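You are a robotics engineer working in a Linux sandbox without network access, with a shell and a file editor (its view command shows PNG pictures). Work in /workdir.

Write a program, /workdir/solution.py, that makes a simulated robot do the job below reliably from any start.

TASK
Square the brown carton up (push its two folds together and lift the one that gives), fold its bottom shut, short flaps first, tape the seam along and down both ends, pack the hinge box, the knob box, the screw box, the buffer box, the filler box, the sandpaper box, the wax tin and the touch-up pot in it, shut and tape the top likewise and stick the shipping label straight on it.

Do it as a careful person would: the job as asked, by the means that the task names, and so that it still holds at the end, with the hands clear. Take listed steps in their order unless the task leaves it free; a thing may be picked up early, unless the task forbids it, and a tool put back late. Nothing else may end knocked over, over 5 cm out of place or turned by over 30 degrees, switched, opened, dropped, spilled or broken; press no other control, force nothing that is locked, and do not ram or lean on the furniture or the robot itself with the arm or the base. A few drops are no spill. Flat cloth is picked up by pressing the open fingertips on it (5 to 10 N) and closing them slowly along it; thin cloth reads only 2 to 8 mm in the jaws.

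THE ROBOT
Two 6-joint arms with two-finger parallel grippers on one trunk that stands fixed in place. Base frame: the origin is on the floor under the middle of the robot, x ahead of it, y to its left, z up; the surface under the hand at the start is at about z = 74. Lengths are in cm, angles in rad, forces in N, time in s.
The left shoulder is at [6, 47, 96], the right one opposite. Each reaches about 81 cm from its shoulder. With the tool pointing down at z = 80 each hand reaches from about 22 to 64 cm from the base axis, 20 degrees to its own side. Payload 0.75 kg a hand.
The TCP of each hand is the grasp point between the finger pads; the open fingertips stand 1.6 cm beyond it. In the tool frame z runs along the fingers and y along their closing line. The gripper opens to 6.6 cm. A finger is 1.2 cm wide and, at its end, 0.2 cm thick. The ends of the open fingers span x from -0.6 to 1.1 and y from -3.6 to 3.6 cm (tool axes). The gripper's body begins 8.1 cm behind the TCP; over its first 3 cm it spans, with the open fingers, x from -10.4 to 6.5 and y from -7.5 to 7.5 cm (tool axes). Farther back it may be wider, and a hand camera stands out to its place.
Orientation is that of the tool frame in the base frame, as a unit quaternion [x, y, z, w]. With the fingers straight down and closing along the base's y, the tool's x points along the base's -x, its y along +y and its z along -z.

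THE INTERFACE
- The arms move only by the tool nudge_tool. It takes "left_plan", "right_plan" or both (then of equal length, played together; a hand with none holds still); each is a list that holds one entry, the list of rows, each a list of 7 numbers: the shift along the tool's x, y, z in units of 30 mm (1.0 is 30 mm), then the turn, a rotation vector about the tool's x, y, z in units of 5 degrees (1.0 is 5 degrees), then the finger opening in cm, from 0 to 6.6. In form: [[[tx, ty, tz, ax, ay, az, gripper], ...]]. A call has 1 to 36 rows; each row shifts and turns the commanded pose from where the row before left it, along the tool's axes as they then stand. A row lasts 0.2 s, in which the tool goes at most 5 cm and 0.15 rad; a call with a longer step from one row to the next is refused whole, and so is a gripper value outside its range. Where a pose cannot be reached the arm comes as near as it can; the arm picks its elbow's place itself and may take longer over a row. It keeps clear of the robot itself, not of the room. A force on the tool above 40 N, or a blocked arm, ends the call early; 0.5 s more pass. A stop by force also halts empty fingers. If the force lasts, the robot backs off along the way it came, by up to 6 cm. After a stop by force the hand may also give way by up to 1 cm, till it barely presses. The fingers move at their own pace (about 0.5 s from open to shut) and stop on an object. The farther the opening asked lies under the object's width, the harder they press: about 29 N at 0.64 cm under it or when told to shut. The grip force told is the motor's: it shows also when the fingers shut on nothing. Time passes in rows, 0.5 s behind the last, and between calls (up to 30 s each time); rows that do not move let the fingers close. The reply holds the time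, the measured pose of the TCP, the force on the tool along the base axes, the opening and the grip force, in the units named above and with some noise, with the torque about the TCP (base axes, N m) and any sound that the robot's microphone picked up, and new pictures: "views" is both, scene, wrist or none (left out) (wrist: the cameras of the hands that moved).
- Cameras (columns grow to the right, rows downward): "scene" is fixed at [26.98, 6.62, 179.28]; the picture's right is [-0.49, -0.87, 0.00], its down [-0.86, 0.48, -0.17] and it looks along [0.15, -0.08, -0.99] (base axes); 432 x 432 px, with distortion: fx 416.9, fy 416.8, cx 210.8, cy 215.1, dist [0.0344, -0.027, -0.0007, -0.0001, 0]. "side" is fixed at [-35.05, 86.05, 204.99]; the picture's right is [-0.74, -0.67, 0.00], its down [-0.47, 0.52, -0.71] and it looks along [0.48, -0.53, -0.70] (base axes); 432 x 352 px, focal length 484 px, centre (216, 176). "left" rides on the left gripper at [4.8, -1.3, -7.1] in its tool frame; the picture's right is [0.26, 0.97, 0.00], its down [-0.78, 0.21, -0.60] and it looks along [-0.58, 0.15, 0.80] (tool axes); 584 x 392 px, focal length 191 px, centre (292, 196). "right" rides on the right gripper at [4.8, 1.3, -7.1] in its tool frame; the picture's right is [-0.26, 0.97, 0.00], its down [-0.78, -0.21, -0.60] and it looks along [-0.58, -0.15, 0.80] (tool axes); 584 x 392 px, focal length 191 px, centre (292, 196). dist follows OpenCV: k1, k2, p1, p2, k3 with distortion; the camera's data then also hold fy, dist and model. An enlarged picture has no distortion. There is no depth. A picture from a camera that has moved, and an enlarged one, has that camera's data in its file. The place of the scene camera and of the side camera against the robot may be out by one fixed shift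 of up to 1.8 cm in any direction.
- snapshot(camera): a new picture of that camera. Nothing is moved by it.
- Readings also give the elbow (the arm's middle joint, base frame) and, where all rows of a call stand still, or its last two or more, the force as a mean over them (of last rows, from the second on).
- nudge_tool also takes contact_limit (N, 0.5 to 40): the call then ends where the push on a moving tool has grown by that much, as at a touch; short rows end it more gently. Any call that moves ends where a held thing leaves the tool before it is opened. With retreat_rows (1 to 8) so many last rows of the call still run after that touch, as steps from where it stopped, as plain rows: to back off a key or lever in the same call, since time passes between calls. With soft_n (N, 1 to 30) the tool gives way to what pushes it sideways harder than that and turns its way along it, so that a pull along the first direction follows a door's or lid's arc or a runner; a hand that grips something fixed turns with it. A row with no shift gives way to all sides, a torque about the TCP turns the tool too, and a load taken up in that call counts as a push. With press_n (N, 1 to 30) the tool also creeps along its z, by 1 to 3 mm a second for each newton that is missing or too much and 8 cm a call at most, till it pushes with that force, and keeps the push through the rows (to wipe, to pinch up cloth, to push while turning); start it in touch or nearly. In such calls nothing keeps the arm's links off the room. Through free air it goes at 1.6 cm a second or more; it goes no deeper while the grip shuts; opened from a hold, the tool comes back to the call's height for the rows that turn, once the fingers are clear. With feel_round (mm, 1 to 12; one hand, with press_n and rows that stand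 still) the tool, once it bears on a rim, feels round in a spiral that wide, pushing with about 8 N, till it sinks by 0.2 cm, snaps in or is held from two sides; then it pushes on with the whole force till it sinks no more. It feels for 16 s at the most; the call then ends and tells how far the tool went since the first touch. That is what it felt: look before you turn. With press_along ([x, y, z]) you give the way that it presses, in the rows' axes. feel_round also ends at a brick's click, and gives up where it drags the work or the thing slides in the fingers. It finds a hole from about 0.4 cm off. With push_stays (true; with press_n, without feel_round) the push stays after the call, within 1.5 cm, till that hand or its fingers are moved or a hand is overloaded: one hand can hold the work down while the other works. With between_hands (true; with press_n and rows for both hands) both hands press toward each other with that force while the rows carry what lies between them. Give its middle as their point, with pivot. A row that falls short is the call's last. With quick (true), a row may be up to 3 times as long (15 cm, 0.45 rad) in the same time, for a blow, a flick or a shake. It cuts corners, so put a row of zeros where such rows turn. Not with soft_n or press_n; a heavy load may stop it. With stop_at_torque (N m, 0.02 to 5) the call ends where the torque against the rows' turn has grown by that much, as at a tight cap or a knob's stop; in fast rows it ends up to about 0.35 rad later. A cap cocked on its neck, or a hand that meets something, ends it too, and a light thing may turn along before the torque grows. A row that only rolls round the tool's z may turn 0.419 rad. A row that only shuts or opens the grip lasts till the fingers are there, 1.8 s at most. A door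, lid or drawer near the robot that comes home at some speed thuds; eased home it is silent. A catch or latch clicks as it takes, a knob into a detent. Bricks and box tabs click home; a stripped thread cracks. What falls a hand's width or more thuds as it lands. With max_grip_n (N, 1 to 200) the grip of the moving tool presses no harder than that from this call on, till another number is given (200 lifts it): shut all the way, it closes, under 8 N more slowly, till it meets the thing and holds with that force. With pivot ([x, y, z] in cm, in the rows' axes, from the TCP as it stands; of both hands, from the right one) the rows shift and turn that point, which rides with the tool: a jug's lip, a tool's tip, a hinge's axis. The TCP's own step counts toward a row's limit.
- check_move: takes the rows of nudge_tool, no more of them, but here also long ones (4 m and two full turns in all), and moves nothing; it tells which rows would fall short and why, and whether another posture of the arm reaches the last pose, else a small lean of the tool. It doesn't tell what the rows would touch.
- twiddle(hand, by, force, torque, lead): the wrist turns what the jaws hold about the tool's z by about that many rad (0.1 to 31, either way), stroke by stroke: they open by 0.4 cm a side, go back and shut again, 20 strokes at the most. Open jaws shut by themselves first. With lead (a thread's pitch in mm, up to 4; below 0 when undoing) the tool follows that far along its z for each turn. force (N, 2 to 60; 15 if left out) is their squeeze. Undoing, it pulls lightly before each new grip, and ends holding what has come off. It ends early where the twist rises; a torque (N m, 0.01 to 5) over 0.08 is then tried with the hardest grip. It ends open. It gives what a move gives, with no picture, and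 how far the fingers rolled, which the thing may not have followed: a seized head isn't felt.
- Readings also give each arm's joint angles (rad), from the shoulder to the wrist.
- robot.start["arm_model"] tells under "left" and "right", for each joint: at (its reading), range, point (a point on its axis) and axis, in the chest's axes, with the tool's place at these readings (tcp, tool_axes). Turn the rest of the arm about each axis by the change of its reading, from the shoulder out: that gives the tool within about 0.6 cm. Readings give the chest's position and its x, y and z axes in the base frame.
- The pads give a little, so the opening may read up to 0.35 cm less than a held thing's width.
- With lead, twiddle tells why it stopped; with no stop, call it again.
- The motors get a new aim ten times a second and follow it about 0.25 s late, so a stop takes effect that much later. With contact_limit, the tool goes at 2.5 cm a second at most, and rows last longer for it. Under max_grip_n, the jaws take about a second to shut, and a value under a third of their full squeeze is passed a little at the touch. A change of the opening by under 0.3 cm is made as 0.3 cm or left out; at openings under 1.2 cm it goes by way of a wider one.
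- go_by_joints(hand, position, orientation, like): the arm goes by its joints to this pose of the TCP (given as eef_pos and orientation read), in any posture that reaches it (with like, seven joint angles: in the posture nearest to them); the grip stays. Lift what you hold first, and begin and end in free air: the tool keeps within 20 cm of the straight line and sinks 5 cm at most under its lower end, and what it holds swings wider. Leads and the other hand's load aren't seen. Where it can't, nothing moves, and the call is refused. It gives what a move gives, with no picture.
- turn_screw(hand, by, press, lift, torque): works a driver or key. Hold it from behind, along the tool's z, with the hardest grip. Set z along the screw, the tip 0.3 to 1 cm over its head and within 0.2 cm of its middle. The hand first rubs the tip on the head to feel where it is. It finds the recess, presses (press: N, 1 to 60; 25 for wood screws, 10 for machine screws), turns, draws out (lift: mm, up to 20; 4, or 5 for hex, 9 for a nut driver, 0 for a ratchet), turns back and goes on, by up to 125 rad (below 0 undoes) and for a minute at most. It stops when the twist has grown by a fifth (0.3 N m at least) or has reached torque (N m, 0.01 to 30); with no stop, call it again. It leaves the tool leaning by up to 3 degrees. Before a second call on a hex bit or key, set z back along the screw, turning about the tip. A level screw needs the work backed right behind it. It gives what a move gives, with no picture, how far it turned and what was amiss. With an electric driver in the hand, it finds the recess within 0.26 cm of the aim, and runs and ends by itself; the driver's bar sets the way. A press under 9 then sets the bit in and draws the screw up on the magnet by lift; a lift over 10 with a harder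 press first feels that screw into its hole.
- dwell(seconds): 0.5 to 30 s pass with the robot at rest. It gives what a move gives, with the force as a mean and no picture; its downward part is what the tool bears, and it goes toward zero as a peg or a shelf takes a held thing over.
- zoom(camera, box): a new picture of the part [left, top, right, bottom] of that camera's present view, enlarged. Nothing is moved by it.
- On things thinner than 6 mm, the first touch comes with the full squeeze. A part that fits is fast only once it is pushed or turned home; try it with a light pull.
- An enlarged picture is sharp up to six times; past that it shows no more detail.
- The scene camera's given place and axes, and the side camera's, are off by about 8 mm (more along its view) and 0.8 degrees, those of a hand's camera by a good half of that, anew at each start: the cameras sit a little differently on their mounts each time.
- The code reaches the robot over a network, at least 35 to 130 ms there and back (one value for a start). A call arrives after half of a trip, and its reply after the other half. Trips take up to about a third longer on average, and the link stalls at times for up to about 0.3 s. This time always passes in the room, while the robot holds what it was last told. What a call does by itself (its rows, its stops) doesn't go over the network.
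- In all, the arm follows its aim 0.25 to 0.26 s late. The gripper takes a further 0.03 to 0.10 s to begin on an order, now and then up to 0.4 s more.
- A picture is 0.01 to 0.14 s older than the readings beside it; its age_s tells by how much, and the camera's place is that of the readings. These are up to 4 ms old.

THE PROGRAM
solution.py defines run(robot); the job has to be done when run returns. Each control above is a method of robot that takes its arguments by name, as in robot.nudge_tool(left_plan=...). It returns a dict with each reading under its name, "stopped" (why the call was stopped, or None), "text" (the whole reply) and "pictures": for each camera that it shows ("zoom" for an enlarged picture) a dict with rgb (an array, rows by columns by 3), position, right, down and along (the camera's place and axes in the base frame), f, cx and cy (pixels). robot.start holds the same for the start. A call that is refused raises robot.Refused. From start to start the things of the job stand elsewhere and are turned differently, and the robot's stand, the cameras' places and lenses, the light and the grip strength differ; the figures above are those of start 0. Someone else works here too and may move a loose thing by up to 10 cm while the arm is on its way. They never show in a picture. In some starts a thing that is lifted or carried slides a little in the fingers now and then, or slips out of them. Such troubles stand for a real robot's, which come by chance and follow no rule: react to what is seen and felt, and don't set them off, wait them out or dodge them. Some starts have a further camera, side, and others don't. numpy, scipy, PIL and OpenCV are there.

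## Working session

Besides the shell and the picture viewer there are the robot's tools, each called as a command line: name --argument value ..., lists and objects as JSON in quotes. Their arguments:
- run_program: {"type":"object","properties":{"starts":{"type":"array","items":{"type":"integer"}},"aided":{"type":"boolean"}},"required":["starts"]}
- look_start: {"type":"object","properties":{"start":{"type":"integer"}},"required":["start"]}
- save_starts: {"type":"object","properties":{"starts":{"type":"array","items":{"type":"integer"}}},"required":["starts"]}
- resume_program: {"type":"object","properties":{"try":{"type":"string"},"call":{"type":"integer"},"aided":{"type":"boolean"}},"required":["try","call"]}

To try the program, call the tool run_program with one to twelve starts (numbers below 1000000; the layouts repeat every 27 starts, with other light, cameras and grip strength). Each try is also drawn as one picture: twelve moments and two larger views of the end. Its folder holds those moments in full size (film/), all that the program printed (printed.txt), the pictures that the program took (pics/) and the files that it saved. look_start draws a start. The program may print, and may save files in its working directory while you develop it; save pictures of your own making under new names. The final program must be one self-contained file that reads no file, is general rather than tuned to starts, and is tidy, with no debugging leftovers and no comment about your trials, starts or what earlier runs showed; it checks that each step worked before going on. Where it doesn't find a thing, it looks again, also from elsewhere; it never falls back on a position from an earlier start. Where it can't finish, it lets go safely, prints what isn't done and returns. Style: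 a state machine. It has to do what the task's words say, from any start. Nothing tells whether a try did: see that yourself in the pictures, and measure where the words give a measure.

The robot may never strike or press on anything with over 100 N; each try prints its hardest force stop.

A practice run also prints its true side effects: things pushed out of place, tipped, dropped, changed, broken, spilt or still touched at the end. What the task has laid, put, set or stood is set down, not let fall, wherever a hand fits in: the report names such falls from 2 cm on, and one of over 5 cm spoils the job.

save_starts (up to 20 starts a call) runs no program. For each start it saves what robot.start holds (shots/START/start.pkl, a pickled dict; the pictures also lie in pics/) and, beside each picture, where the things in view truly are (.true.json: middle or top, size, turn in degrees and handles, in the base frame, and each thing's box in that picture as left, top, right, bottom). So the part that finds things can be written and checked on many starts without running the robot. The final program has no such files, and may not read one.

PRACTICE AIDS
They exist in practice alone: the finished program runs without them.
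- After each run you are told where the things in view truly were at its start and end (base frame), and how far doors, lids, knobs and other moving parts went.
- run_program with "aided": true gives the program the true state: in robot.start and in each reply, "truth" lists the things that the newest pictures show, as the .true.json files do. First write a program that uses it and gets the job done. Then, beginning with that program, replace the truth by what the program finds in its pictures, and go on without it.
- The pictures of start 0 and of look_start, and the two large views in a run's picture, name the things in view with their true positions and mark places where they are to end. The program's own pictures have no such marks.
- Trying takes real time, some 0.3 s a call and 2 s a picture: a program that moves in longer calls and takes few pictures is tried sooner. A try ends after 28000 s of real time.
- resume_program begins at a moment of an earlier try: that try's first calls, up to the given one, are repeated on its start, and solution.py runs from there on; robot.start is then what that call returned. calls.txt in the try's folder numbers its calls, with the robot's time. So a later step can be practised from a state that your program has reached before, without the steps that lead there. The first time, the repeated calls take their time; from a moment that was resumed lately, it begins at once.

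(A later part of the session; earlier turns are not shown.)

```bash
cd /workdir; cat src/e_job.py | sed -n 1,420p
```

```text
# ---------------------------------------------------------------- hands and eyes

FOUND = 0.35


class Worker:
    """Knows what stands where, looks again when needed, and moves the arms clear of it all."""

    def __init__(self, robot):
        self.robot, self.motion = robot, Motion(robot)
        self.arms = self.motion.arms
        self.blank, self.gun, self.label, self.items = Blank(), Gun(), Label(), make_items()
        self.on_bench = [self.blank, self.gun, self.label, *self.items.values()]
        self.fixed, self.packed = [STAND, MAST], {}
        self.carton = self.clutter = None

    def obstacles(self, *without):
        things = [thing for thing in (*self.on_bench, self.carton) if thing is not None and thing not in without]
        blocks = self.fixed + [block for thing in things for block in thing.blocks()]
        if self.carton not in without:
            blocks += [Block.around(name, self.carton.foot @ pose, self.items[name].shapes[0] * vec(0.6, 0.4, 0.7))
                       for name, pose in self.packed.items()]
        return blocks

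    def go(self, **options):
        stopped = self.motion.move(**options)
        if stopped:
            raise Trouble(stopped)

    def push(self, speed=1.0, **options):
        self.go(speed=speed, free=False, **options)

    def jaws(self, **openings):
        if self.motion.jaws(rows=4, **openings):
            self.motion.jaws(rows=3, **openings)

    def travel(self, hand, pose, grip=None, posture=0):
        """Goes to the pose by a free way."""
        arm, other = self.arms[hand], self.arms[LEFT if hand == RIGHT else RIGHT]
        arm.grip = arm.grip if grip is None else grip
        path = route(arm, postures(hand, pose)[0][posture], self.obstacles() + arm_blocks(other) + [BENCH_TOP])
        stopped = self.motion.trace({hand: path}, free=arm.load is None)
        if stopped:
            raise (NoWay if "out of reach" in stopped else Trouble)(stopped)

    def park(self, *hands):
        for hand in hands:
            if self.arms[hand].goal.gap(PARKED[hand])[0] > 1:
                self.travel(hand, PARKED[hand], OPEN)

    def draw_back(self, hand):
        """Takes the hand out of a tight place by the freest short way."""
        arm, obstacles = self.arms[hand], self.obstacles() + [BENCH_TOP]

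        def room(pose):
            q = inverse(hand, pose, arm.q)
            return clearance(arm_points(hand, q, arm.grip, arm.load), obstacles) + min(slack(q), (q[2] - 45) / 4, 0)

        for _ in range(3):
            here = arm.pose
            if room(here) < 2.5:
                ways = [here.ahead(-back) + up * EZ + inward * unit(shoulder(hand) - here.p)
                        for back, up, inward in ((0, 6, 0), (3, 4, 0), (5, 1, 0), (0, 5, 2.5))]
                self.motion.move(**{hand: max(ways, key=lambda pose: room(pose) + room(here.toward(pose, 0.5)))}, speed=1.5, free=False)

    def see(self, *hands):
        """New views of these hands' cameras; follows up loose things that have left their places."""
        views = [View(self.arms[hand], self.robot.snapshot(camera=hand)["pictures"][hand]) for hand in hands]
        for thing in self.on_bench:
            middle = thing.pose @ (thing.mark + patch(-1, 1, -1, 1))
            if any((view.colour_at(middle) == BENCH).mean() > 0.7 for view in views):
                self.search(thing, views, thing.pose.p)
        return views

    def look_at(self, hand, target, eyes):
        other = self.arms[LEFT if hand == RIGHT else RIGHT]
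        merit, pose = vantage(self.arms[hand], target, eyes, self.obstacles() + arm_blocks(other) + [BENCH_TOP])
        if merit < 0:
            return []
        try:
            self.travel(hand, pose, OPEN)
        except NoWay:
            return []
        return self.see(hand)

    def search(self, thing, views, near=None):
        others = [other for other in self.on_bench if other.pose and other not in (thing, self.blank) and thing is not self.blank]
        pose, match = find_thing(views, thing, others, near)
        if match > FOUND:
            thing.pose = pose
        return match > FOUND

    def follow(self, thing, views):
        """Measures the thing anew in these views; tells whether they show it near its place."""
        pose, match = refit(views, thing)
        if match > FOUND + 0.1 and pose.gap(thing.pose)[0] < 2.5:
            thing.pose = pose
            return True
        return self.search(thing, views, thing.pose.p)

    def locate(self, thing, views=()):
        """Finds the thing: in these views, else from above its last place, else all over the bench."""
        views = list(views)
        if views and self.follow(thing, views):
            return
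        free = [hand for hand in SIDE if self.arms[hand].load is None]
        target = thing.pose @ thing.mark
        for hand in sorted(free, key=lambda hand: np.linalg.norm(shoulder(hand) - target)):
            views += self.look_at(hand, target, eyes_above(hand, target, 32))
            self.park(hand)
            if self.follow(thing, views):
                return
        for hand, x, y in product(free, (35, 55), (35, 10, -15)):
            target = vec(x, -y * SIDE[hand], TABLE)
            views += self.look_at(hand, target, eyes_above(hand, target, 34))
            if y == -15:
                self.park(hand)
        if not self.search(thing, views):
            raise Trouble(f"the {thing.name} is nowhere to be seen")

    def view_carton(self, hands, leans):
        target = self.carton.points().mean(axis=0)
        views = []
        for hand, lean in product(hands, leans):
            home = heading(shoulder(hand) - target)
            views += self.look_at(hand, target, [target + rz(home + aside) @ ry(lean) @ EZ * distance
                                                 for aside in (-25, 0, 25) for distance in (34, 38)])
        return views

    def measure_carton(self, *guesses, hands=tuple(SIDE), loose=(12, 12, 12, 12)):
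        """Looks at the carton, which should be about like one of the guesses."""
        self.carton = guesses[0]
        views = self.view_carton(hands, (28, 52))
        found, match = fit_carton(views, guesses, loose)
        if match < 0.68:
            views += self.view_carton(hands, (40, 65))
            found, match = fit_carton(views, [near for guess in guesses for near in guess.around()], loose)
        if match < 0.58:
            raise Trouble("the carton does not look as it should")
        self.carton = found
        return views

    def holds(self, hand, least, most):
        return least < self.arms[hand].opening < most


class Taping:
    """Leads the gun's roller over the carton and presses the tape on centimetre by centimetre. It leaves the roll
    audibly, a length of 2 cm at a time, and only where the roller presses on the seam."""

    def __init__(self, worker, hanging):
        self.worker, self.top, self.hanging, self.heard = worker, worker.carton.top, hanging, worker.motion.heard
        self.skew = plan_skew(self.top, hanging)
        self.aside, self.deeper, self.trim = 0.0, 0.0, 0.4 * EZ
        self.lengths, self.silent, self.broken = 0, 2, False

    def tool(self, point, lean):
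        return gun_at(self.top, point + self.aside * EX + self.trim, lean, self.skew) @ self.hanging

    def lead(self, *way, speed=1.4):
        """Moves the roller through steps of point and lean."""
        self.heard.clear()
        self.worker.push(right=[self.tool(vec(*point), lean) for point, lean in way], speed=speed, spin=5)

    def correct(self, point, share):
        """Trims the commands by this share of what the roller is off the point."""
        roller = self.top.inv() @ self.worker.arms[RIGHT].pose @ self.hanging.inv() @ ROLLER
        self.trim = np.clip(self.trim + share * (point + self.aside * EX - roller), -2.2, 2.2)

    def press(self, stretch, cm):
        """Presses the roller on so far along the stretch; tells whether a length came off the roll."""
        part = cm / np.linalg.norm(stretch.last - stretch.first)
        point, lean = stretch.first + (stretch.last - stretch.first) * part, np.interp(part, np.linspace(0, 1, len(stretch.leans)), stretch.leans)
        eased, pressed = point + 0.3 * stretch.normal, point - stretch.normal * stretch.depth * (1 + self.deeper)
        self.lead((eased, lean), (eased, lean), (pressed, lean), speed=1.5)
        self.correct(point, 0.5 * (stretch.normal == 0))
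        if self.heard["snap"]:
            self.broken |= 1 < self.lengths < FAR_END.lengths
            self.lengths *= self.lengths > 1
        self.lengths += bool(self.heard["rip"])
        self.silent = 0 if self.heard["rip"] else self.silent + 1
        return self.silent == 0

    def seek(self, stretch, cm):
        """Presses harder and to both sides till the tape sticks."""
        aside, deeper = self.aside, self.deeper
        for shift, more in ((0, 0.4), (1.1, 0.3), (-1.1, 0.3), (0, 0.75), (2, 0.4), (-2, 0.4)):
            self.aside, self.deeper = aside + shift, max(deeper, more)
            if self.press(stretch, cm):
                return True
        self.aside, self.deeper, self.silent = aside, deeper, 0
        return False

    def lay(self, stretch, halfway=None):
        """Tapes the stretch; goes back where a length is overdue."""
        length, cm, self.deeper = round(np.linalg.norm(stretch.last - stretch.first)), 0, 0
        self.lead((stretch.first + 1.2 * stretch.normal, stretch.leans[0]))
        self.correct(stretch.first + 1.2 * stretch.normal, 0.7)
        while cm <= length:
            if halfway and cm > length / 2:
                halfway = halfway()
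            if not self.press(stretch, cm) and self.silent > 2:
                back = max(cm - 1, 0)
                cm = back if self.seek(stretch, back) else cm
            cm += 1
        if self.lengths < stretch.lengths and self.silent:
            self.seek(stretch, length + 0.4)

    def tear_off(self):
        """Tips the blade onto the tape; tells whether it is cut."""
        for lean in (50, 43, 36, 29, 22):
            self.lead((FAR_END.last + vec(0, -1.5, 0.4), lean), speed=0.8)
            if self.heard["snap"] and not self.heard["rip"]:
                return True
        return False


# ---------------------------------------------------------------- the job

STEPS = ("squaring the carton", "shutting the bottom", "taping the bottom", "turning the carton over",
         "packing", "shutting the top", "taping the top", "labelling")


class Job(Worker):
    """The state machine: each state is a method that does one step, checks it and names the next state."""

    def __init__(self, robot):
        super().__init__(robot)
        self.work = self.packing = self.gun_home = self.taken = self.label_style = None
        self.filled, self.moved, self.lost, self.passes = set(), set(), [], Counter()
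        self.undone = list(STEPS)

    def step(self, name):
        return name.format("top" if self.carton.stance == UPRIGHT else "bottom")

    def tick(self, name):
        self.undone = [step for step in self.undone if step != self.step(name)]

    def untick(self, name):
        self.undone = [step for step in STEPS if step in self.undone or step == self.step(name)]

    def survey(self):
        """Calibrates the arms by their cameras and finds everything on the bench."""
        views = []
        for rise, aside in ((0, 0), (4, 10), (8, -10)):
            for poses in SURVEY:
                goals = {hand: postures(hand, Pose(pose.p + rise * EZ, rz(aside * SIDE[hand]) @ pose.R))[0][0]
                         for hand, pose in zip(SIDE, poses)}
                self.motion.swing(**goals, views="wrist")
                views += [View(arm, self.motion.reply["pictures"][hand]) for hand, arm in self.arms.items()]
            calibration = Calibration(views)
            missing = [thing.name for thing in self.on_bench if not self.search(thing, views)]
            if calibration.agreeing > 300 and not missing:
                calibration.lower(np.median([seeming_rise(views, item) for item in self.items.values()]))
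                missing = [thing.name for thing in self.on_bench if not self.follow(thing, views)]
                if not missing:
                    break
        else:
            raise Trouble("the cameras do not show " + (", ".join(missing) or "enough"))
        self.clutter = Clutter(views, self.on_bench)
        self.fixed.append(self.clutter)
        self.choose_workplace()
        return "clear"

    def choose_workplace(self):
        """The carton is taped and packed where both arms reach best, as far as the bench's edge allows."""
        edge = 35 - self.clutter.margin(np.array([(35, -6, TABLE)]))[0]
        ahead = np.clip(edge - 23.5, 0, 3)
        self.work, self.packing = on_table(35.3 + ahead, -9, 56), on_table(33 + ahead, -5, 8)
        self.gun_home = self.gun.pose

    def clear(self):
        """Sets aside the goods that are in the way and slides the flat carton to where there is room to square it."""
        busy = needed_room(self.work, self.packing)
        goods = [item for item in self.items.values() if clearance(busy, item.blocks()) > 0.9]
        plan = plan_squaring(self.blank.pose, 0, self.obstacles(self.blank, *self.items.values()), goods, True)[1]
        self.make_room(plan.room())
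        if plan.blank.gap(self.blank.pose)[0] < 1.5:
            return "open_up"
        hand, (first, last) = plan_sliding(self.blank.pose, plan.blank, self.obstacles(self.blank))
        self.park(LEFT if hand == RIGHT else RIGHT)
        self.travel(hand, first + 7 * EZ, 5)
        self.push(**{hand: [first + 2.5 * EZ, first, last, last + 3 * EZ]})
        self.blank.pose = plan.blank
        self.go(**{hand: last + 16 * EZ})
        self.locate(self.blank, self.see(hand))
        return "clear"

    def make_room(self, *more):
        busy = np.vstack([needed_room(self.work, self.packing), *more])
        for _ in range(10):
            blocking = [item for item in self.items.values() if item in self.on_bench and clearance(busy, item.blocks()) < 0.9]
            if not blocking:
                return
            self.set_aside(blocking, *more)

    def set_aside(self, items, *busy):
        """Moves the one of these items that is best to take to a free place."""
        busy = np.vstack([needed_room(self.work, self.packing), *busy, self.gun_home @ patch(-22, 12, -12, 9),
                          self.label.pose @ patch(-20, 0, -7, 7)])
        if self.blank in self.on_bench:
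            busy = np.vstack([busy, self.blank.pose @ patch(-16, 16, FOLD_C - 8, FOLD_A + 4)])
        plans = [(plan_setting_aside(item, busy, self.clutter, self.obstacles(item)), item) for item in items]
        (_, pick, place), item = max(plans, key=lambda plan: plan[0][0])
        if pick is None:
            self.drag(items)
        elif self.pick(item, *pick):
            self.put_down(item, pick.hand, place @ item_grip(item, pick.pitch), place)
            return item

    def drag(self, items):
        """Draws one of these items, which no hand can take where they stand, into the open."""
        plans = [(*plan_dragging(item, self.obstacles(item)), item) for item in items]
        merit, hand, way, item = max(plans, key=lambda plan: plan[0])
        if merit < 0:
            raise Trouble(f"the {item.name} is out of reach")
        planned = item.pose
        self.park(LEFT if hand == RIGHT else RIGHT)
        self.travel(hand, way[0], 2)
        self.motion.settle(hand)
        self.locate(item, self.see(hand))
        if item.pose.gap(planned)[0] < 1.5 and self.arms[hand].goal.gap(way[0])[0] < 1:
            above, first, last = (pose + (item.pose.p - planned.p) for pose in way)
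            self.push(**{hand: [first + 2 * EZ, first, last, last + 2 * EZ]}, speed=0.8)
            item.pose += last.p - first.p
            self.go(**{hand: above + (last.p - first.p)}, speed=2)
            self.locate(item, self.see(hand))

    def pick(self, item, hand, pitch, yaw, lean):
        """Takes the item up; tells False if it is not where the plan had it."""
        arm, grip, planned = self.arms[hand], item_grip(item, pitch, yaw, lean), item.pose
        self.park(LEFT if hand == RIGHT else RIGHT)
        self.travel(hand, item.pose @ grip + HOVER * EZ, wide_for(item, 2.2 + abs(wrap(yaw, 90)) / 20 * (not item.round)))
        self.motion.settle(hand)
        self.locate(item, self.see(hand))
        if item.round:
            item.pose = Pose(item.pose.p, planned.R)
        cm, degrees = item.pose.gap(planned)
        if cm > 1.5 or degrees > 10 or arm.goal.gap(planned @ grip + HOVER * EZ)[0] > 1:
            return False
        grasp = item.pose @ grip
        self.go(**{hand: [grasp + 4.5 * EZ, grasp]}, speed=1.3)
        self.motion.settle(hand, tries=1)
        self.jaws(**{hand: 0})
        if not self.holds(hand, item.width - 0.9, max(item.width, item.length if item.length < 6 else 0) + 0.6):
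            raise Trouble(f"the fingers missed the {item.name}")
        self.on_bench.remove(item)
        self.taken = item, hand, grasp
        arm.load = item_grip(item, pitch).inv() @ item.shapes[0]
        self.push(**{hand: grasp + HOVER * EZ}, speed=1.5)
        return True

    def lower(self, hand, release):
        """Goes down to the release, or till the load stands, as it may have slid in the fingers."""
        self.push(**{hand: release + 3 * EZ}, speed=1.5)
        self.motion.move(**{hand: release}, speed=0.5, free=False, contact_limit=22)

    def let_go(self, item, hand, spare):
        if not self.holds(hand, item.width - 1.2, OPEN):
            raise Trouble(f"the {item.name} slipped out")
        self.arms[hand].load = self.taken = None
        self.jaws(**{hand: wide_for(item, spare)})

    def put_down(self, item, hand, release, place):
        self.travel(hand, release + HOVER * EZ)
        self.motion.settle(hand)
        self.lower(hand, release + 0.1 * EZ)
        self.let_go(item, hand, 2.2)
        item.pose = place
        self.on_bench.append(item)
        self.push(**{hand: release + HOVER * EZ}, speed=2)
        self.locate(item, self.see(hand))

    def meet_folds(self, plan):
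        self.travel(RIGHT, plan.lead_way()[0], 0)
        self.travel(LEFT, plan.stop_way()[0], 0)
        self.motion.settle(LEFT, RIGHT)

    def feel_bench(self, poses):
        """Lowers the fingertips at these poses till the bench holds them back; returns their heights."""
        self.push(**{hand: pose + 2 * EZ for hand, pose in poses.items()}, speed=1.5)
        sinking = dict(poses)
        for depth in (0.1, 0.4, 0.7):
            self.push(**{hand: pose + -depth * EZ for hand, pose in sinking.items()}, speed=0.5)
            sinking = {hand: pose for hand, pose in sinking.items()
                       if self.arms[hand].force[2] + 30 * (self.arms[hand].pose.p - self.arms[hand].goal.p)[2] < 24}
            if not sinking:
                break
        return {hand: self.arms[hand].tip[2] for hand in poses}

    def open_up(self):
        """Pushes the flat carton's two folds together and lifts the right one, which gives."""
        planned = self.blank.pose
        plan = plan_squaring(planned, 0, self.obstacles(self.blank))[1]
        self.meet_folds(plan)
        self.locate(self.blank, self.see(LEFT, RIGHT))
        if max(self.blank.pose.gap(planned)[0] - 1.5, self.blank.pose.gap(planned)[1] - 4) > 0:
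            return "clear"
        plan.blank = self.blank.pose
        beside = {LEFT: plan.stop_way()[1], RIGHT: plan.lead_way()[1]}
        bench = self.feel_bench(beside)
        for lower, higher in ((0, 0), (0, 0.12), (0.1, -0.1), (-0.1, 0.05), (0.15, 0.2)):
            if self.gives(plan, {LEFT: bench[LEFT] + plan.CREASES[LEFT] - lower, RIGHT: bench[RIGHT] + plan.CREASES[RIGHT] + higher}):
                self.on_bench.remove(self.blank)
                return self.bend(plan, 30)
        self.push(**{hand: pose + 7 * EZ for hand, pose in beside.items()}, speed=2)
        raise Trouble("the flat carton does not give")

    def gives(self, plan, heights):
        """Squeezes the folds with the fingertips at these heights and lifts; lets go again unless the folds come closer."""
        left, right = self.arms.values()
        plan.heights = {hand: height - TABLE for hand, height in heights.items()}
        for out in (1.3, 0.9, 0.6, 0.3, 0):
            self.push(left=plan.stop(0, out), right=plan.lead(0, out))
            for hand, arm in self.arms.items():
                plan.heights[hand] += 0.7 * (heights[hand] - arm.tip[2]) * (out < 1)
        self.push(left=plan.stop(0), right=plan.lead(0), speed=0.5)
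        flat, angles = np.linalg.norm(left.tip - right.tip), np.r_[1:9, 9:31:3]
```

```bash
cd /workdir; cat src/e_job.py | sed -n 420,870p
```

```text
        flat, angles = np.linalg.norm(left.tip - right.tip), np.r_[1:9, 9:31:3]
        if flat > FOLD_A - FOLD_C - 1.2 and self.squeeze() > 8:
            self.push(left=list(map(plan.stop, angles)), right=list(map(plan.lead, angles)), speed=1.5)
            if np.linalg.norm(left.tip - right.tip) < flat - 0.8:
                return True
            self.push(left=list(map(plan.stop, angles[::-2])), right=list(map(plan.lead, angles[::-2])), speed=2)
        self.push(left=plan.stop(0, 1.6), right=plan.lead(0, 1.6))
        return False

    def square(self):
        """Pushes the folds of a carton that gapes already further together."""
        angle = 87 - self.carton.shear
        blank = self.carton.foot @ Pose((0, 2 * WIDE * sind(self.carton.shear), 0))
        plan = plan_squaring(blank, angle, self.obstacles(self.carton, *self.items.values()), self.items.values())[1]
        self.make_room(plan.room())
        self.meet_folds(plan)
        plan.heights[LEFT] += self.feel_bench({LEFT: plan.stop_way()[1]})[LEFT] - TABLE
        self.push(left=plan.stop(angle, 1.3), right=plan.lead_way()[1], speed=1.5)
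        self.push(left=plan.stop(angle), right=plan.lead(angle), speed=0.6)
        return self.bend(plan, angle)

    def bend(self, plan, angle):
        """Leads the fold so far past square that the carton stays square."""
        angles = np.linspace(angle, plan.STOPPED, 18)
        self.carton = plan.carton(85, plan.LAST)
        self.push(left=list(map(plan.stop, angles)), right=list(map(plan.lead, angles)), speed=1.5)
        self.push(left=[self.arms[LEFT].goal + plan.blank.R @ way for way in (vec(0, 1, 2), vec(0, 4, 9))], speed=2)
        self.park(LEFT)
        self.push(right=list(map(plan.lead, np.linspace(plan.STOPPED, plan.LAST, 14))), speed=1.5)
        self.robot.dwell(seconds=7)
        plan.bent = True
        self.push(right=[*map(plan.lead, np.linspace(plan.LAST, 84, 12)), plan.lead(84).ahead(-7)], speed=1.5)
        return "assess"

    def likely_cartons(self):
        """How the carton may lie or stand, given what is done."""
        last = self.carton
        if "taping the bottom" in self.undone and last.stance == LYING:
            return [last.sheared(shear) for shear in (last.shear, 10, 45, 80)]
        if "turning the carton over" in self.undone and "taping the bottom" not in self.undone:
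            return [last, Carton(BOTTOM_UP, *last.values[:3], 0, 90, 90, 90, 90), Carton(UPRIGHT, *last.values[:3])]
        standing = [last, *(last.folded(short, short, long, long) for short, long in ((0, 0), (88, 0), (88, 50), (88, 88)))]
        if "shutting the bottom" in self.undone:
            return standing + [Carton(LYING, *last.values[:2], yaw) for yaw in (0, 45)]
        return standing

    def assess(self):
        """Looks how the carton lies or stands and picks the step that comes next."""
        self.measure_carton(*self.likely_cartons())
        carton, angle = self.carton, 90 - self.carton.shear
        if carton.stance == LYING:
            if angle > 68:
                self.tick("squaring the carton")
                return "stand"
            if angle > 13:
                return "square"
            self.blank.pose, self.carton = carton.foot @ Pose((0, 2 * WIDE * cosd(angle), 0)), None
            self.on_bench.append(self.blank)
            return "clear"
        if carton.stance == BOTTOM_UP and "taping the bottom" not in self.undone:
            return "turn_over"
        if carton.stance == UPRIGHT:
            self.tick("turning the carton over")
            if "packing" in self.undone:
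                return "pack"
            if "taping the top" not in self.undone:
                return "take_label" if self.label_style is None else "press_label"
        return self.next_fold()

    def next_fold(self):
        flaps, (cm, degrees) = self.carton.flaps, self.carton.foot.gap(self.work @ Pose(R=rz(-2.5)))
        if max(flaps[2:]) < 25 and (min(flaps[:2]) < 45 or cm > 2.5 or degrees > 5):
            return "fold_short"
        if min(flaps[2:]) < 33:
            return "fold_long"
        self.tick("shutting the {}")
        return "fetch_gun"

    def stand(self):
        """Stands the carton bottom up."""
        self.make_room()
        self.park(RIGHT)
        plan = plan_standing(self.carton, self.work, self.obstacles(self.carton))[1]
        near, grasp = plan.approach()
        self.travel(LEFT, near, 4)
        self.motion.settle(LEFT)
        self.go(left=grasp, speed=1.5)
        self.jaws(left=0)
        self.carton = plan.goal
        carry = plan.carry()
        self.push(left=carry[0], speed=1.5)
        self.push(left=carry[1:], speed=2, spin=5)
        self.push(left=[plan.goal.top @ plan.held, plan.goal.top @ plan.pinch + -0.2 * EZ])
        self.jaws(left=3)
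        self.push(left=self.arms[LEFT].goal.ahead(-6), speed=2)
        self.measure_carton(Carton(BOTTOM_UP, *plan.goal.values[:3], plan.carton.shear))
        return self.next_fold()

    def fold_short(self):
        """Folds both short flaps far in and, holding by them, moves the carton to where it is taped."""
        carton = self.carton
        for hand in SIDE:
            self.travel(hand, short_pusher(carton, hand, -3, 15), 6.4)
        self.go(**{hand: short_pusher(carton, hand, -2.5, 6) for hand in SIDE})
        self.push(**{hand: [short_pusher(carton, hand, *step, squared=ramp(k, 0, 6) * (hand == RIGHT))
                            for k, step in enumerate(SHORT_ARC)] for hand in SIDE})
        for arm in self.arms.values():
            arm.grip = 4.5
        self.push(**{hand: short_pusher(carton, hand, 2.6, -4.3, 4.5, hand == RIGHT) for hand in SIDE})
        self.jaws(left=0, right=0)
        stance, first = carton.stance, carton.top
        self.carton = goal = Carton(stance, *self.work.p[:2], heading(self.work.R[:, 0]), 0, 85, 85, 0, 0)
        lift = 0.8 * EZ * (stance == BOTTOM_UP)
        tops = [first.toward(goal.top, part) + lift * (part < 1) for part in np.linspace(0.1, 1, 10)]
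        self.push(**{hand: [top @ first.inv() @ arm.goal for top in tops] for hand, arm in self.arms.items()}, spin=3)
        self.robot.dwell(seconds=15 if stance == UPRIGHT else 4)
        self.jaws(left=5, right=5)
        self.push(**{hand: [arm.goal + 4 * EZ, arm.goal + goal.top.R @ vec(0, -3 * SIDE[hand], 15)]
                     for hand, arm in self.arms.items()}, speed=2)
        self.measure_carton(goal, goal.folded(20, 85, 0, 0), goal.folded(85, 20, 0, 0))
        return self.next_fold()

    def fold_long(self):
        """Creases both long flaps over the short ones."""
        top = self.carton.top
        first = dict(zip((RIGHT, LEFT), np.clip(self.carton.flaps[2:], -15, 40)))
        for hand in SIDE:
            self.travel(hand, long_pusher(top, hand, first[hand], 3, shift=(0, -9 * SIDE[hand], 5)), 6.4)
        self.go(**{hand: long_pusher(top, hand, first[hand], 1.5) for hand in SIDE})
        self.push(**{hand: [long_pusher(top, hand, angle) for angle in np.linspace(first[hand], 95, 8)] for hand in SIDE}, speed=1.2)
        self.robot.dwell(seconds=10)
        self.push(**{hand: [*(long_pusher(top, hand, angle) for angle in (75, 60, 45)),
                            long_pusher(top, hand, 40, 1, shift=(0, -7 * SIDE[hand], 5))] for hand in SIDE}, speed=2)
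        self.measure_carton(self.carton.folded(88, 88, 50, 50), loose=(0, 0, 12, 12))
        return self.next_fold()

    def fetch_gun(self):
        """Takes the tape gun by its handle, lightly at first, so that it swings till it hangs against the hand."""
        arm, planned = self.arms[RIGHT], self.gun.pose
        grip = plan_gun_grip(planned, self.gun_home, self.obstacles(self.gun))
        self.travel(RIGHT, planned @ grip + 13 * EZ, 5)
        self.locate(self.gun, self.see(RIGHT))
        if max(self.gun.pose.gap(planned)[0] - 2, self.gun.pose.gap(planned)[1] - 8) > 0:
            return "fetch_gun"
        grasp = self.gun.pose @ grip
        self.travel(RIGHT, grasp + 6 * EZ, 5)
        self.motion.settle(RIGHT)
        self.go(right=grasp, speed=1.2)
        self.motion.jaws(rows=7, right=0, max_grip_n=14)
        if not self.holds(RIGHT, 1.6, 3):
            raise Trouble("the fingers missed the tape gun")
        self.on_bench.remove(self.gun)
        self.taken = self.gun, RIGHT, self.gun_home @ grip
        arm.load = GUN_HANGING.inv() @ GUN
        self.push(right=[grasp + self.gun.pose.R @ vec(-4, 0, up) for up in (12, 18)], speed=1.2)
        self.motion.jaws(rows=4, right=0, max_grip_n=200)
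        return "tape"

    def measure_gun(self):
        """Shows the gun to the left camera; returns the tool's pose in the gun's frame, or None if it hangs awry."""
        top, arm = self.carton.top, self.arms[RIGHT]
        self.travel(RIGHT, gun_at(top, vec(0, -9, 9), 5) @ GUN_HANGING)
        self.motion.settle(RIGHT)
        target = arm.pose @ GUN_HANGING.inv() @ ((ROLL + ROLLER) / 2)
        views = []
        for x in (-8, 1):
            views += self.look_at(LEFT, target, [target + top.R @ vec(x, y, z) for y in (25, 28) for z in (2, 8)])
        hanging, match = fit_hanging_gun(views, self.gun, arm.pose, GUN_HANGING)
        return hanging if match > 0.55 and hanging.gap(GUN_HANGING)[1] < 8 else None

    def tape(self):
        """Rolls the tape up one end wall, along the seam and down the other, and tears it off on the blade."""
        top, left, hanging = self.carton.top, self.arms[LEFT], self.measure_gun()
        if hanging is None:
            return "return_gun"
        gun = Taping(self, hanging)
        self.travel(LEFT, seam_holder(top, 10), OPEN)
        self.push(left=seam_holder(top, -1.8))
        self.travel(RIGHT, gun.tool(vec(0, -16.5, 0), -20))
        gun.lay(NEAR_END)
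        gun.lead(((0, -14.8, -0.5), -18), ((0, -14.5, 3.3), -10))

        def make_way():
            self.go(left=[left.goal + 5 * EZ, left.goal + top.R @ vec(3.5, 2, 7), long_pusher(top, LEFT, 90, 3, 3)])
            self.push(left=long_pusher(top, LEFT, 90, -2.8, 3))

        gun.lay(SEAM, make_way)
        gun.lead(((0, 11.5, 2.8), 22), ((0, 14.8, 2.5), 50))
        gun.lay(FAR_END)
        self.passes[self.carton.stance] += 1
        if gun.tear_off() and not gun.broken and gun.lengths > FAR_END.lengths - self.passes[self.carton.stance]:
            self.tick("taping the {}")
        self.carton = self.carton.folded(90, 90, 90, 90)
        gun.lead(((0, 16, -3.5), 25), ((0, 16, 4), 20))
        self.push(left=[left.goal + 5 * EZ, left.goal + vec(-3, 16, 14)], right=[gun.tool(vec(0, 8, 6), 10)], speed=3)
        return "return_gun"

    def return_gun(self):
        """Lays the gun back; it turns level again as it comes down."""
        self.park(LEFT)
        grasp = self.taken[2]
        self.travel(RIGHT, grasp + 17 * EZ)
        self.push(right=[grasp + 11.5 * EZ, grasp])
        self.arms[RIGHT].load = self.taken = None
        self.jaws(right=5)
        self.gun.pose = self.gun_home
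        self.on_bench.append(self.gun)
        self.push(right=grasp + 13 * EZ, speed=2.5)
        self.locate(self.gun, self.see(RIGHT))
        return "check_seam"

    def check_seam(self):
        self.measure_carton(self.carton.folded(90, 90, 88, 88), self.carton.folded(90, 90, 50, 50), loose=(0, 0, 12, 12))
        if min(self.carton.flaps[2:]) < 62:
            self.untick("taping the {}")
        if self.step("taping the {}") in self.undone:
            return self.next_fold()
        self.carton = self.carton.folded(90, 90, 90, 90)
        return "turn_over" if self.carton.stance == BOTTOM_UP else "take_label"

    def turn_over(self):
        """Squeezes the carton between both hands, turns it upright and sets it down for packing."""
        self.make_room()
        left, right = self.arms.values()
        bottom, goal, middle, out = self.carton.top @ Pose(R=ry(180)), self.packing, Pose((0, 0, 6.5)), -0.9

        def carry(*steps, **options):
            nonlocal out
            way = [squeezers(pose, out, *style) for pose, *style in steps]
            self.push(**{hand: [poses[hand] for poses in way] for hand in SIDE}, **options)
            strain = np.linalg.norm(left.tip - right.tip) - np.linalg.norm(left.goal.ahead(TIP).p - right.goal.ahead(TIP).p)
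            out += np.clip((self.squeeze() - 18) / 60 + (strain - 2.1) / 4, -0.4, 0.4)

        for hand, pose in squeezers(bottom, 4, 1).items():
            self.travel(hand, pose + 8 * EZ, 5)
        self.go(**squeezers(bottom, 1.8, 1))
        self.motion.settle(LEFT, RIGHT)
        for _ in range(2):
            carry((bottom, 1), speed=0.8)
        lifted = bottom @ middle + 1.8 * EZ
        swung = Pose((*goal.p[:2], lifted.p[2]), goal.R @ ry(180))
        high = Pose((*goal.p[:2], TABLE + 20), swung.R)
        carry((lifted @ middle.inv(), 1))
        for parts in np.linspace(0.1, 1, 10).reshape(2, -1):
            carry(*[(lifted.toward(swung, part) @ middle.inv(), 1 - part) for part in parts], speed=1.5, spin=5)
        carry((high @ middle.inv(),), speed=1.5)
        self.carton = Carton(UPRIGHT, *goal.p[:2], heading(goal.R[:, 0]))
        for angles in np.arange(10, 181, 10).reshape(2, -1):
            carry(*[(high @ Pose(R=ry(angle)) @ middle.inv(),) for angle in angles], speed=3)
        carry((goal + 6.5 * EZ,), speed=1.5)
        for parts in np.linspace(1 / 6, 1, 6).reshape(2, -1):
            carry(*[(goal + (6.5 - 4.5 * part) * EZ, 0, part) for part in parts], speed=1.5, spin=4)
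        sag = (left.pose.p - left.goal.p + right.pose.p - right.goal.p) / 2
        carry((goal + (0.3 * EZ - sag), 0, 1), speed=0.8)
        self.push(**squeezers(goal, 1.8, 0, 1), speed=0.8)
        self.go(**squeezers(goal + 12 * EZ, 7, 0, 1))
        self.measure_carton(self.carton)
        self.tick("turning the carton over")
        return "pack"

    def squeeze(self):
        left, right = self.arms.values()
        return (left.force - right.force) @ unit(left.tip - right.tip) / 2

    def free_places(self, item):
        """The slots left for the item, each with its place in the carton; the last flat item goes on the hinge box."""
        for slot in SLOTS[item.name]:
            if slot == ON_TOP and len(self.packed) == len(self.items) - 1 and slot not in self.filled:
                x, y, _ = np.clip(self.packed["hinge box"].p, (2, -1.5, 0), (4.2, 1.5, 0))
                yield slot, (x - 0.5, y, FLOOR + self.items["hinge box"].height)
            elif slot != ON_TOP and slot not in self.filled:
                yield slot, (slot[0], slot[1] * (11.1 - item.length / 2), FLOOR)

    def pack(self):
        """Packs the next item that can be taken well: the flat ones go under the short flaps, the tall ones between."""
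        waiting = [self.items[name] for name in SLOTS if name not in self.packed]
        if not waiting:
            self.tick("packing")
            self.measure_carton(self.carton)
            return "fold_short"
        plans = []
        for item in waiting:
            obstacles, places = self.obstacles(item), list(self.free_places(item))
            picks = places and pick_options(item, obstacles)
            plans += [(*plan_packing(item, picks, self.carton.foot, place, obstacles), item, slot, place) for slot, place in places]
            if any(plan[0] > 2.5 for plan in plans):
                break
        merit, pick, style, item, slot, place = max(plans, key=lambda plan: plan[0])
        fresh = {plan[3] for plan in plans} - self.moved
        if merit < 0.5 and fresh or pick is None:
            self.moved.add(self.set_aside(fresh or waiting))
        elif self.pick(item, *pick):
            self.stow(item, pick, place, style)
            self.filled.add(slot)
        return "pack"

    def stow(self, item, pick, place, style):
        hand, foot = pick.hand, self.carton.foot
        over, inside, release = way_into(foot, hand, place, in_slot(foot, item, place, *style) @ item_grip(item, pick.pitch))
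        self.travel(hand, over)
        self.push(**{hand: inside}, speed=2)
        self.motion.settle(hand)
        self.lower(hand, release + 0.3 * EZ)
        self.let_go(item, hand, 1.2)
        item.pose = foot @ Pose(place, rz(90))
        self.packed[item.name] = foot.inv() @ item.pose
        self.push(**{hand: [inside, over]}, speed=2)
        self.check_stowed(item, hand)

    def check_stowed(self, item, hand):
        pose, match = refit(self.see(hand), item)
        if match > FOUND:
            self.packed[item.name] = self.carton.foot.inv() @ pose

    def take_label(self):
        """Pinches the label's free end and lifts it off the feeder."""
        self.park(LEFT)
        target = self.label.pose @ self.label.mark
        self.locate(self.label, self.look_at(RIGHT, target, eyes_above(RIGHT, target, 20)))
        feeder = self.label.blocks()[:1]
        swing, pitch, facing = plan_label(self.label.pose, self.carton.top, self.obstacles(self.label, self.carton) + feeder,
                                          self.carton.blocks())[1]
        sheet = self.label.pose + FEEDER_HIGH * EZ
        pinch, back = label_tool(sheet, swing, pitch), sheet.R @ rz(swing) @ -EX
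        self.travel(RIGHT, pinch + 3.5 * back + 6 * EZ, 2.5, 1)
        self.go(right=pinch + 3.5 * back, speed=2)
        self.motion.settle(RIGHT)
        self.go(right=pinch, speed=1)
        self.jaws(right=0)
        self.push(right=pinch + 1.5 * EZ, speed=0.6)
        self.push(right=[pinch + back + 5 * EZ, pinch + 4 * back + 12 * EZ], speed=1.2)
        self.on_bench.remove(self.label)
        self.fixed += feeder
        self.label_style = swing, facing
        return "lay_label"

    def lay_label(self):
        """Lowers the label's drooping far end onto the top, lays the rest after it and draws the fingers off."""
        swing, facing = self.label_style

        def tool(*step):
            return label_tool(label_place(self.carton.top, facing), swing, *step)

        self.arms[RIGHT].load = label_tool(Pose(), swing, 0).inv() @ patch(-LABEL_LONG, LABEL_LONG, -LABEL_WIDE, LABEL_WIDE)
        self.travel(RIGHT, tool(*LABEL_OVER), posture=1)
        self.arms[RIGHT].load = None
        self.motion.settle(RIGHT)
        self.see(RIGHT)
        self.push(right=[tool(*step) for step in LABEL_WAY[:2]], speed=1.2)
        self.push(right=[tool(*step) for step in LABEL_WAY[2:]], speed=0.6, spin=3)
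        self.arms[RIGHT].grip = 1.4
        self.motion.move(right=[tool(25, 1.1)] * 3, free=False)
        self.push(right=tool(*LABEL_OFF[0]), speed=0.5)
        self.push(right=[tool(*step) for step in LABEL_OFF[1:]], speed=1.5)
        return "press_label"

    def press_label(self):
        """Presses the label down from end to end and looks that it lies straight."""
        top = self.carton.top
        sheet = self.find_laid_label()
        self.park(LEFT)
        dabs = [sheet @ tip_at((x, 0, 0), axes(-EZ, sheet.R.T @ top.R @ -EX)) for x in (4, 0, -4)]
        self.travel(RIGHT, dabs[0] + 5 * EZ, 2.6)
        for dab in dabs:
            self.go(right=dab + 1.5 * EZ, speed=2)
            self.push(right=[dab + -1.1 * EZ] * 3, speed=0.8)
            self.push(right=dab + 1.5 * EZ)
        self.go(right=dabs[-1] + 8 * EZ)
        if abs(wrap(heading((top.inv() @ self.find_laid_label()).R[:, 1]), 90)) > 10:
            raise Trouble("the label lies askew")
        self.tick("labelling")
        return "finish"

    def find_laid_label(self):
        laid, target = Label(), self.carton.top @ vec(3, 0, 0)
        laid.pose = label_place(self.carton.top, 1) + -FEEDER_HIGH * EZ
        pose, match = refit(self.look_at(LEFT, target, eyes_above(LEFT, target, 26)), laid)
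        if match < FOUND:
            self.on_bench.append(self.label)
            self.label_style = None
            raise Trouble("the label is not on the carton")
        return pose + FEEDER_HIGH * EZ

    def finish(self):
        self.park(RIGHT, LEFT)
        return "done"

    def holder(self):
        """The hand that holds something, if any; notes a thing that has slipped out as lost."""
        if self.taken:
            thing, hand, _ = self.taken
            if self.holds(hand, 1.2, OPEN):
                return hand
            thing.pose = on_table(*self.arms[hand].tip[:2], thing.yaw)
            self.arms[hand].load = self.taken = None
            self.on_bench.append(thing)
            self.lost.append(thing)
        return None

    def unhand(self):
        """Lays back what a hand still holds and takes both hands clear."""
        holder = self.holder()
        free = [hand for hand in SIDE if hand != holder]
        self.jaws(**{hand: np.clip(round(self.arms[hand].opening + 1.2, 1), 3, OPEN) for hand in free}, max_grip_n=200)
        for hand in SIDE:
            self.draw_back(hand)
        self.park(*free)
        if self.holder():
            thing, holder, grasp = self.taken
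            if thing is self.gun:
                self.return_gun()
            else:
                self.put_down(thing, holder, grasp, thing.pose)
        self.park(*SIDE)

    def recover(self):
        """After trouble: frees the hands and finds out anew where things are."""
        if self.clutter is None:
            return "survey"
        self.unhand()
        while self.lost:
            self.locate(self.lost[0])
            self.lost.pop(0)
        if self.carton is not None:
            return "assess"
        self.locate(self.blank)
        return "clear"

    def give_up(self):
        """Lets go safely."""
        if self.clutter is not None:
            self.unhand()
        return "done"


MOST_VISITS = {"survey": 2, "clear": 12, "pack": 40, "assess": 16, "recover": 14, "fold_short": 8, "give_up": 3}


def run(robot):
    job, state, visits = Job(robot), "survey", Counter()
    while state != "done":
        visits[state] += 1
        if visits[state] > MOST_VISITS.get(state, 6):
            state = "done" if state == "give_up" else "give_up"
            continue
        try:
            state = getattr(job, state)()
        except (Trouble, robot.Refused) as trouble:
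            print(f"{state}: {trouble}")
            state = state if state == "give_up" else "recover"
    print("Not done: " + ", ".join(job.undone) if job.undone else "The carton is packed, sealed and labelled.")
```

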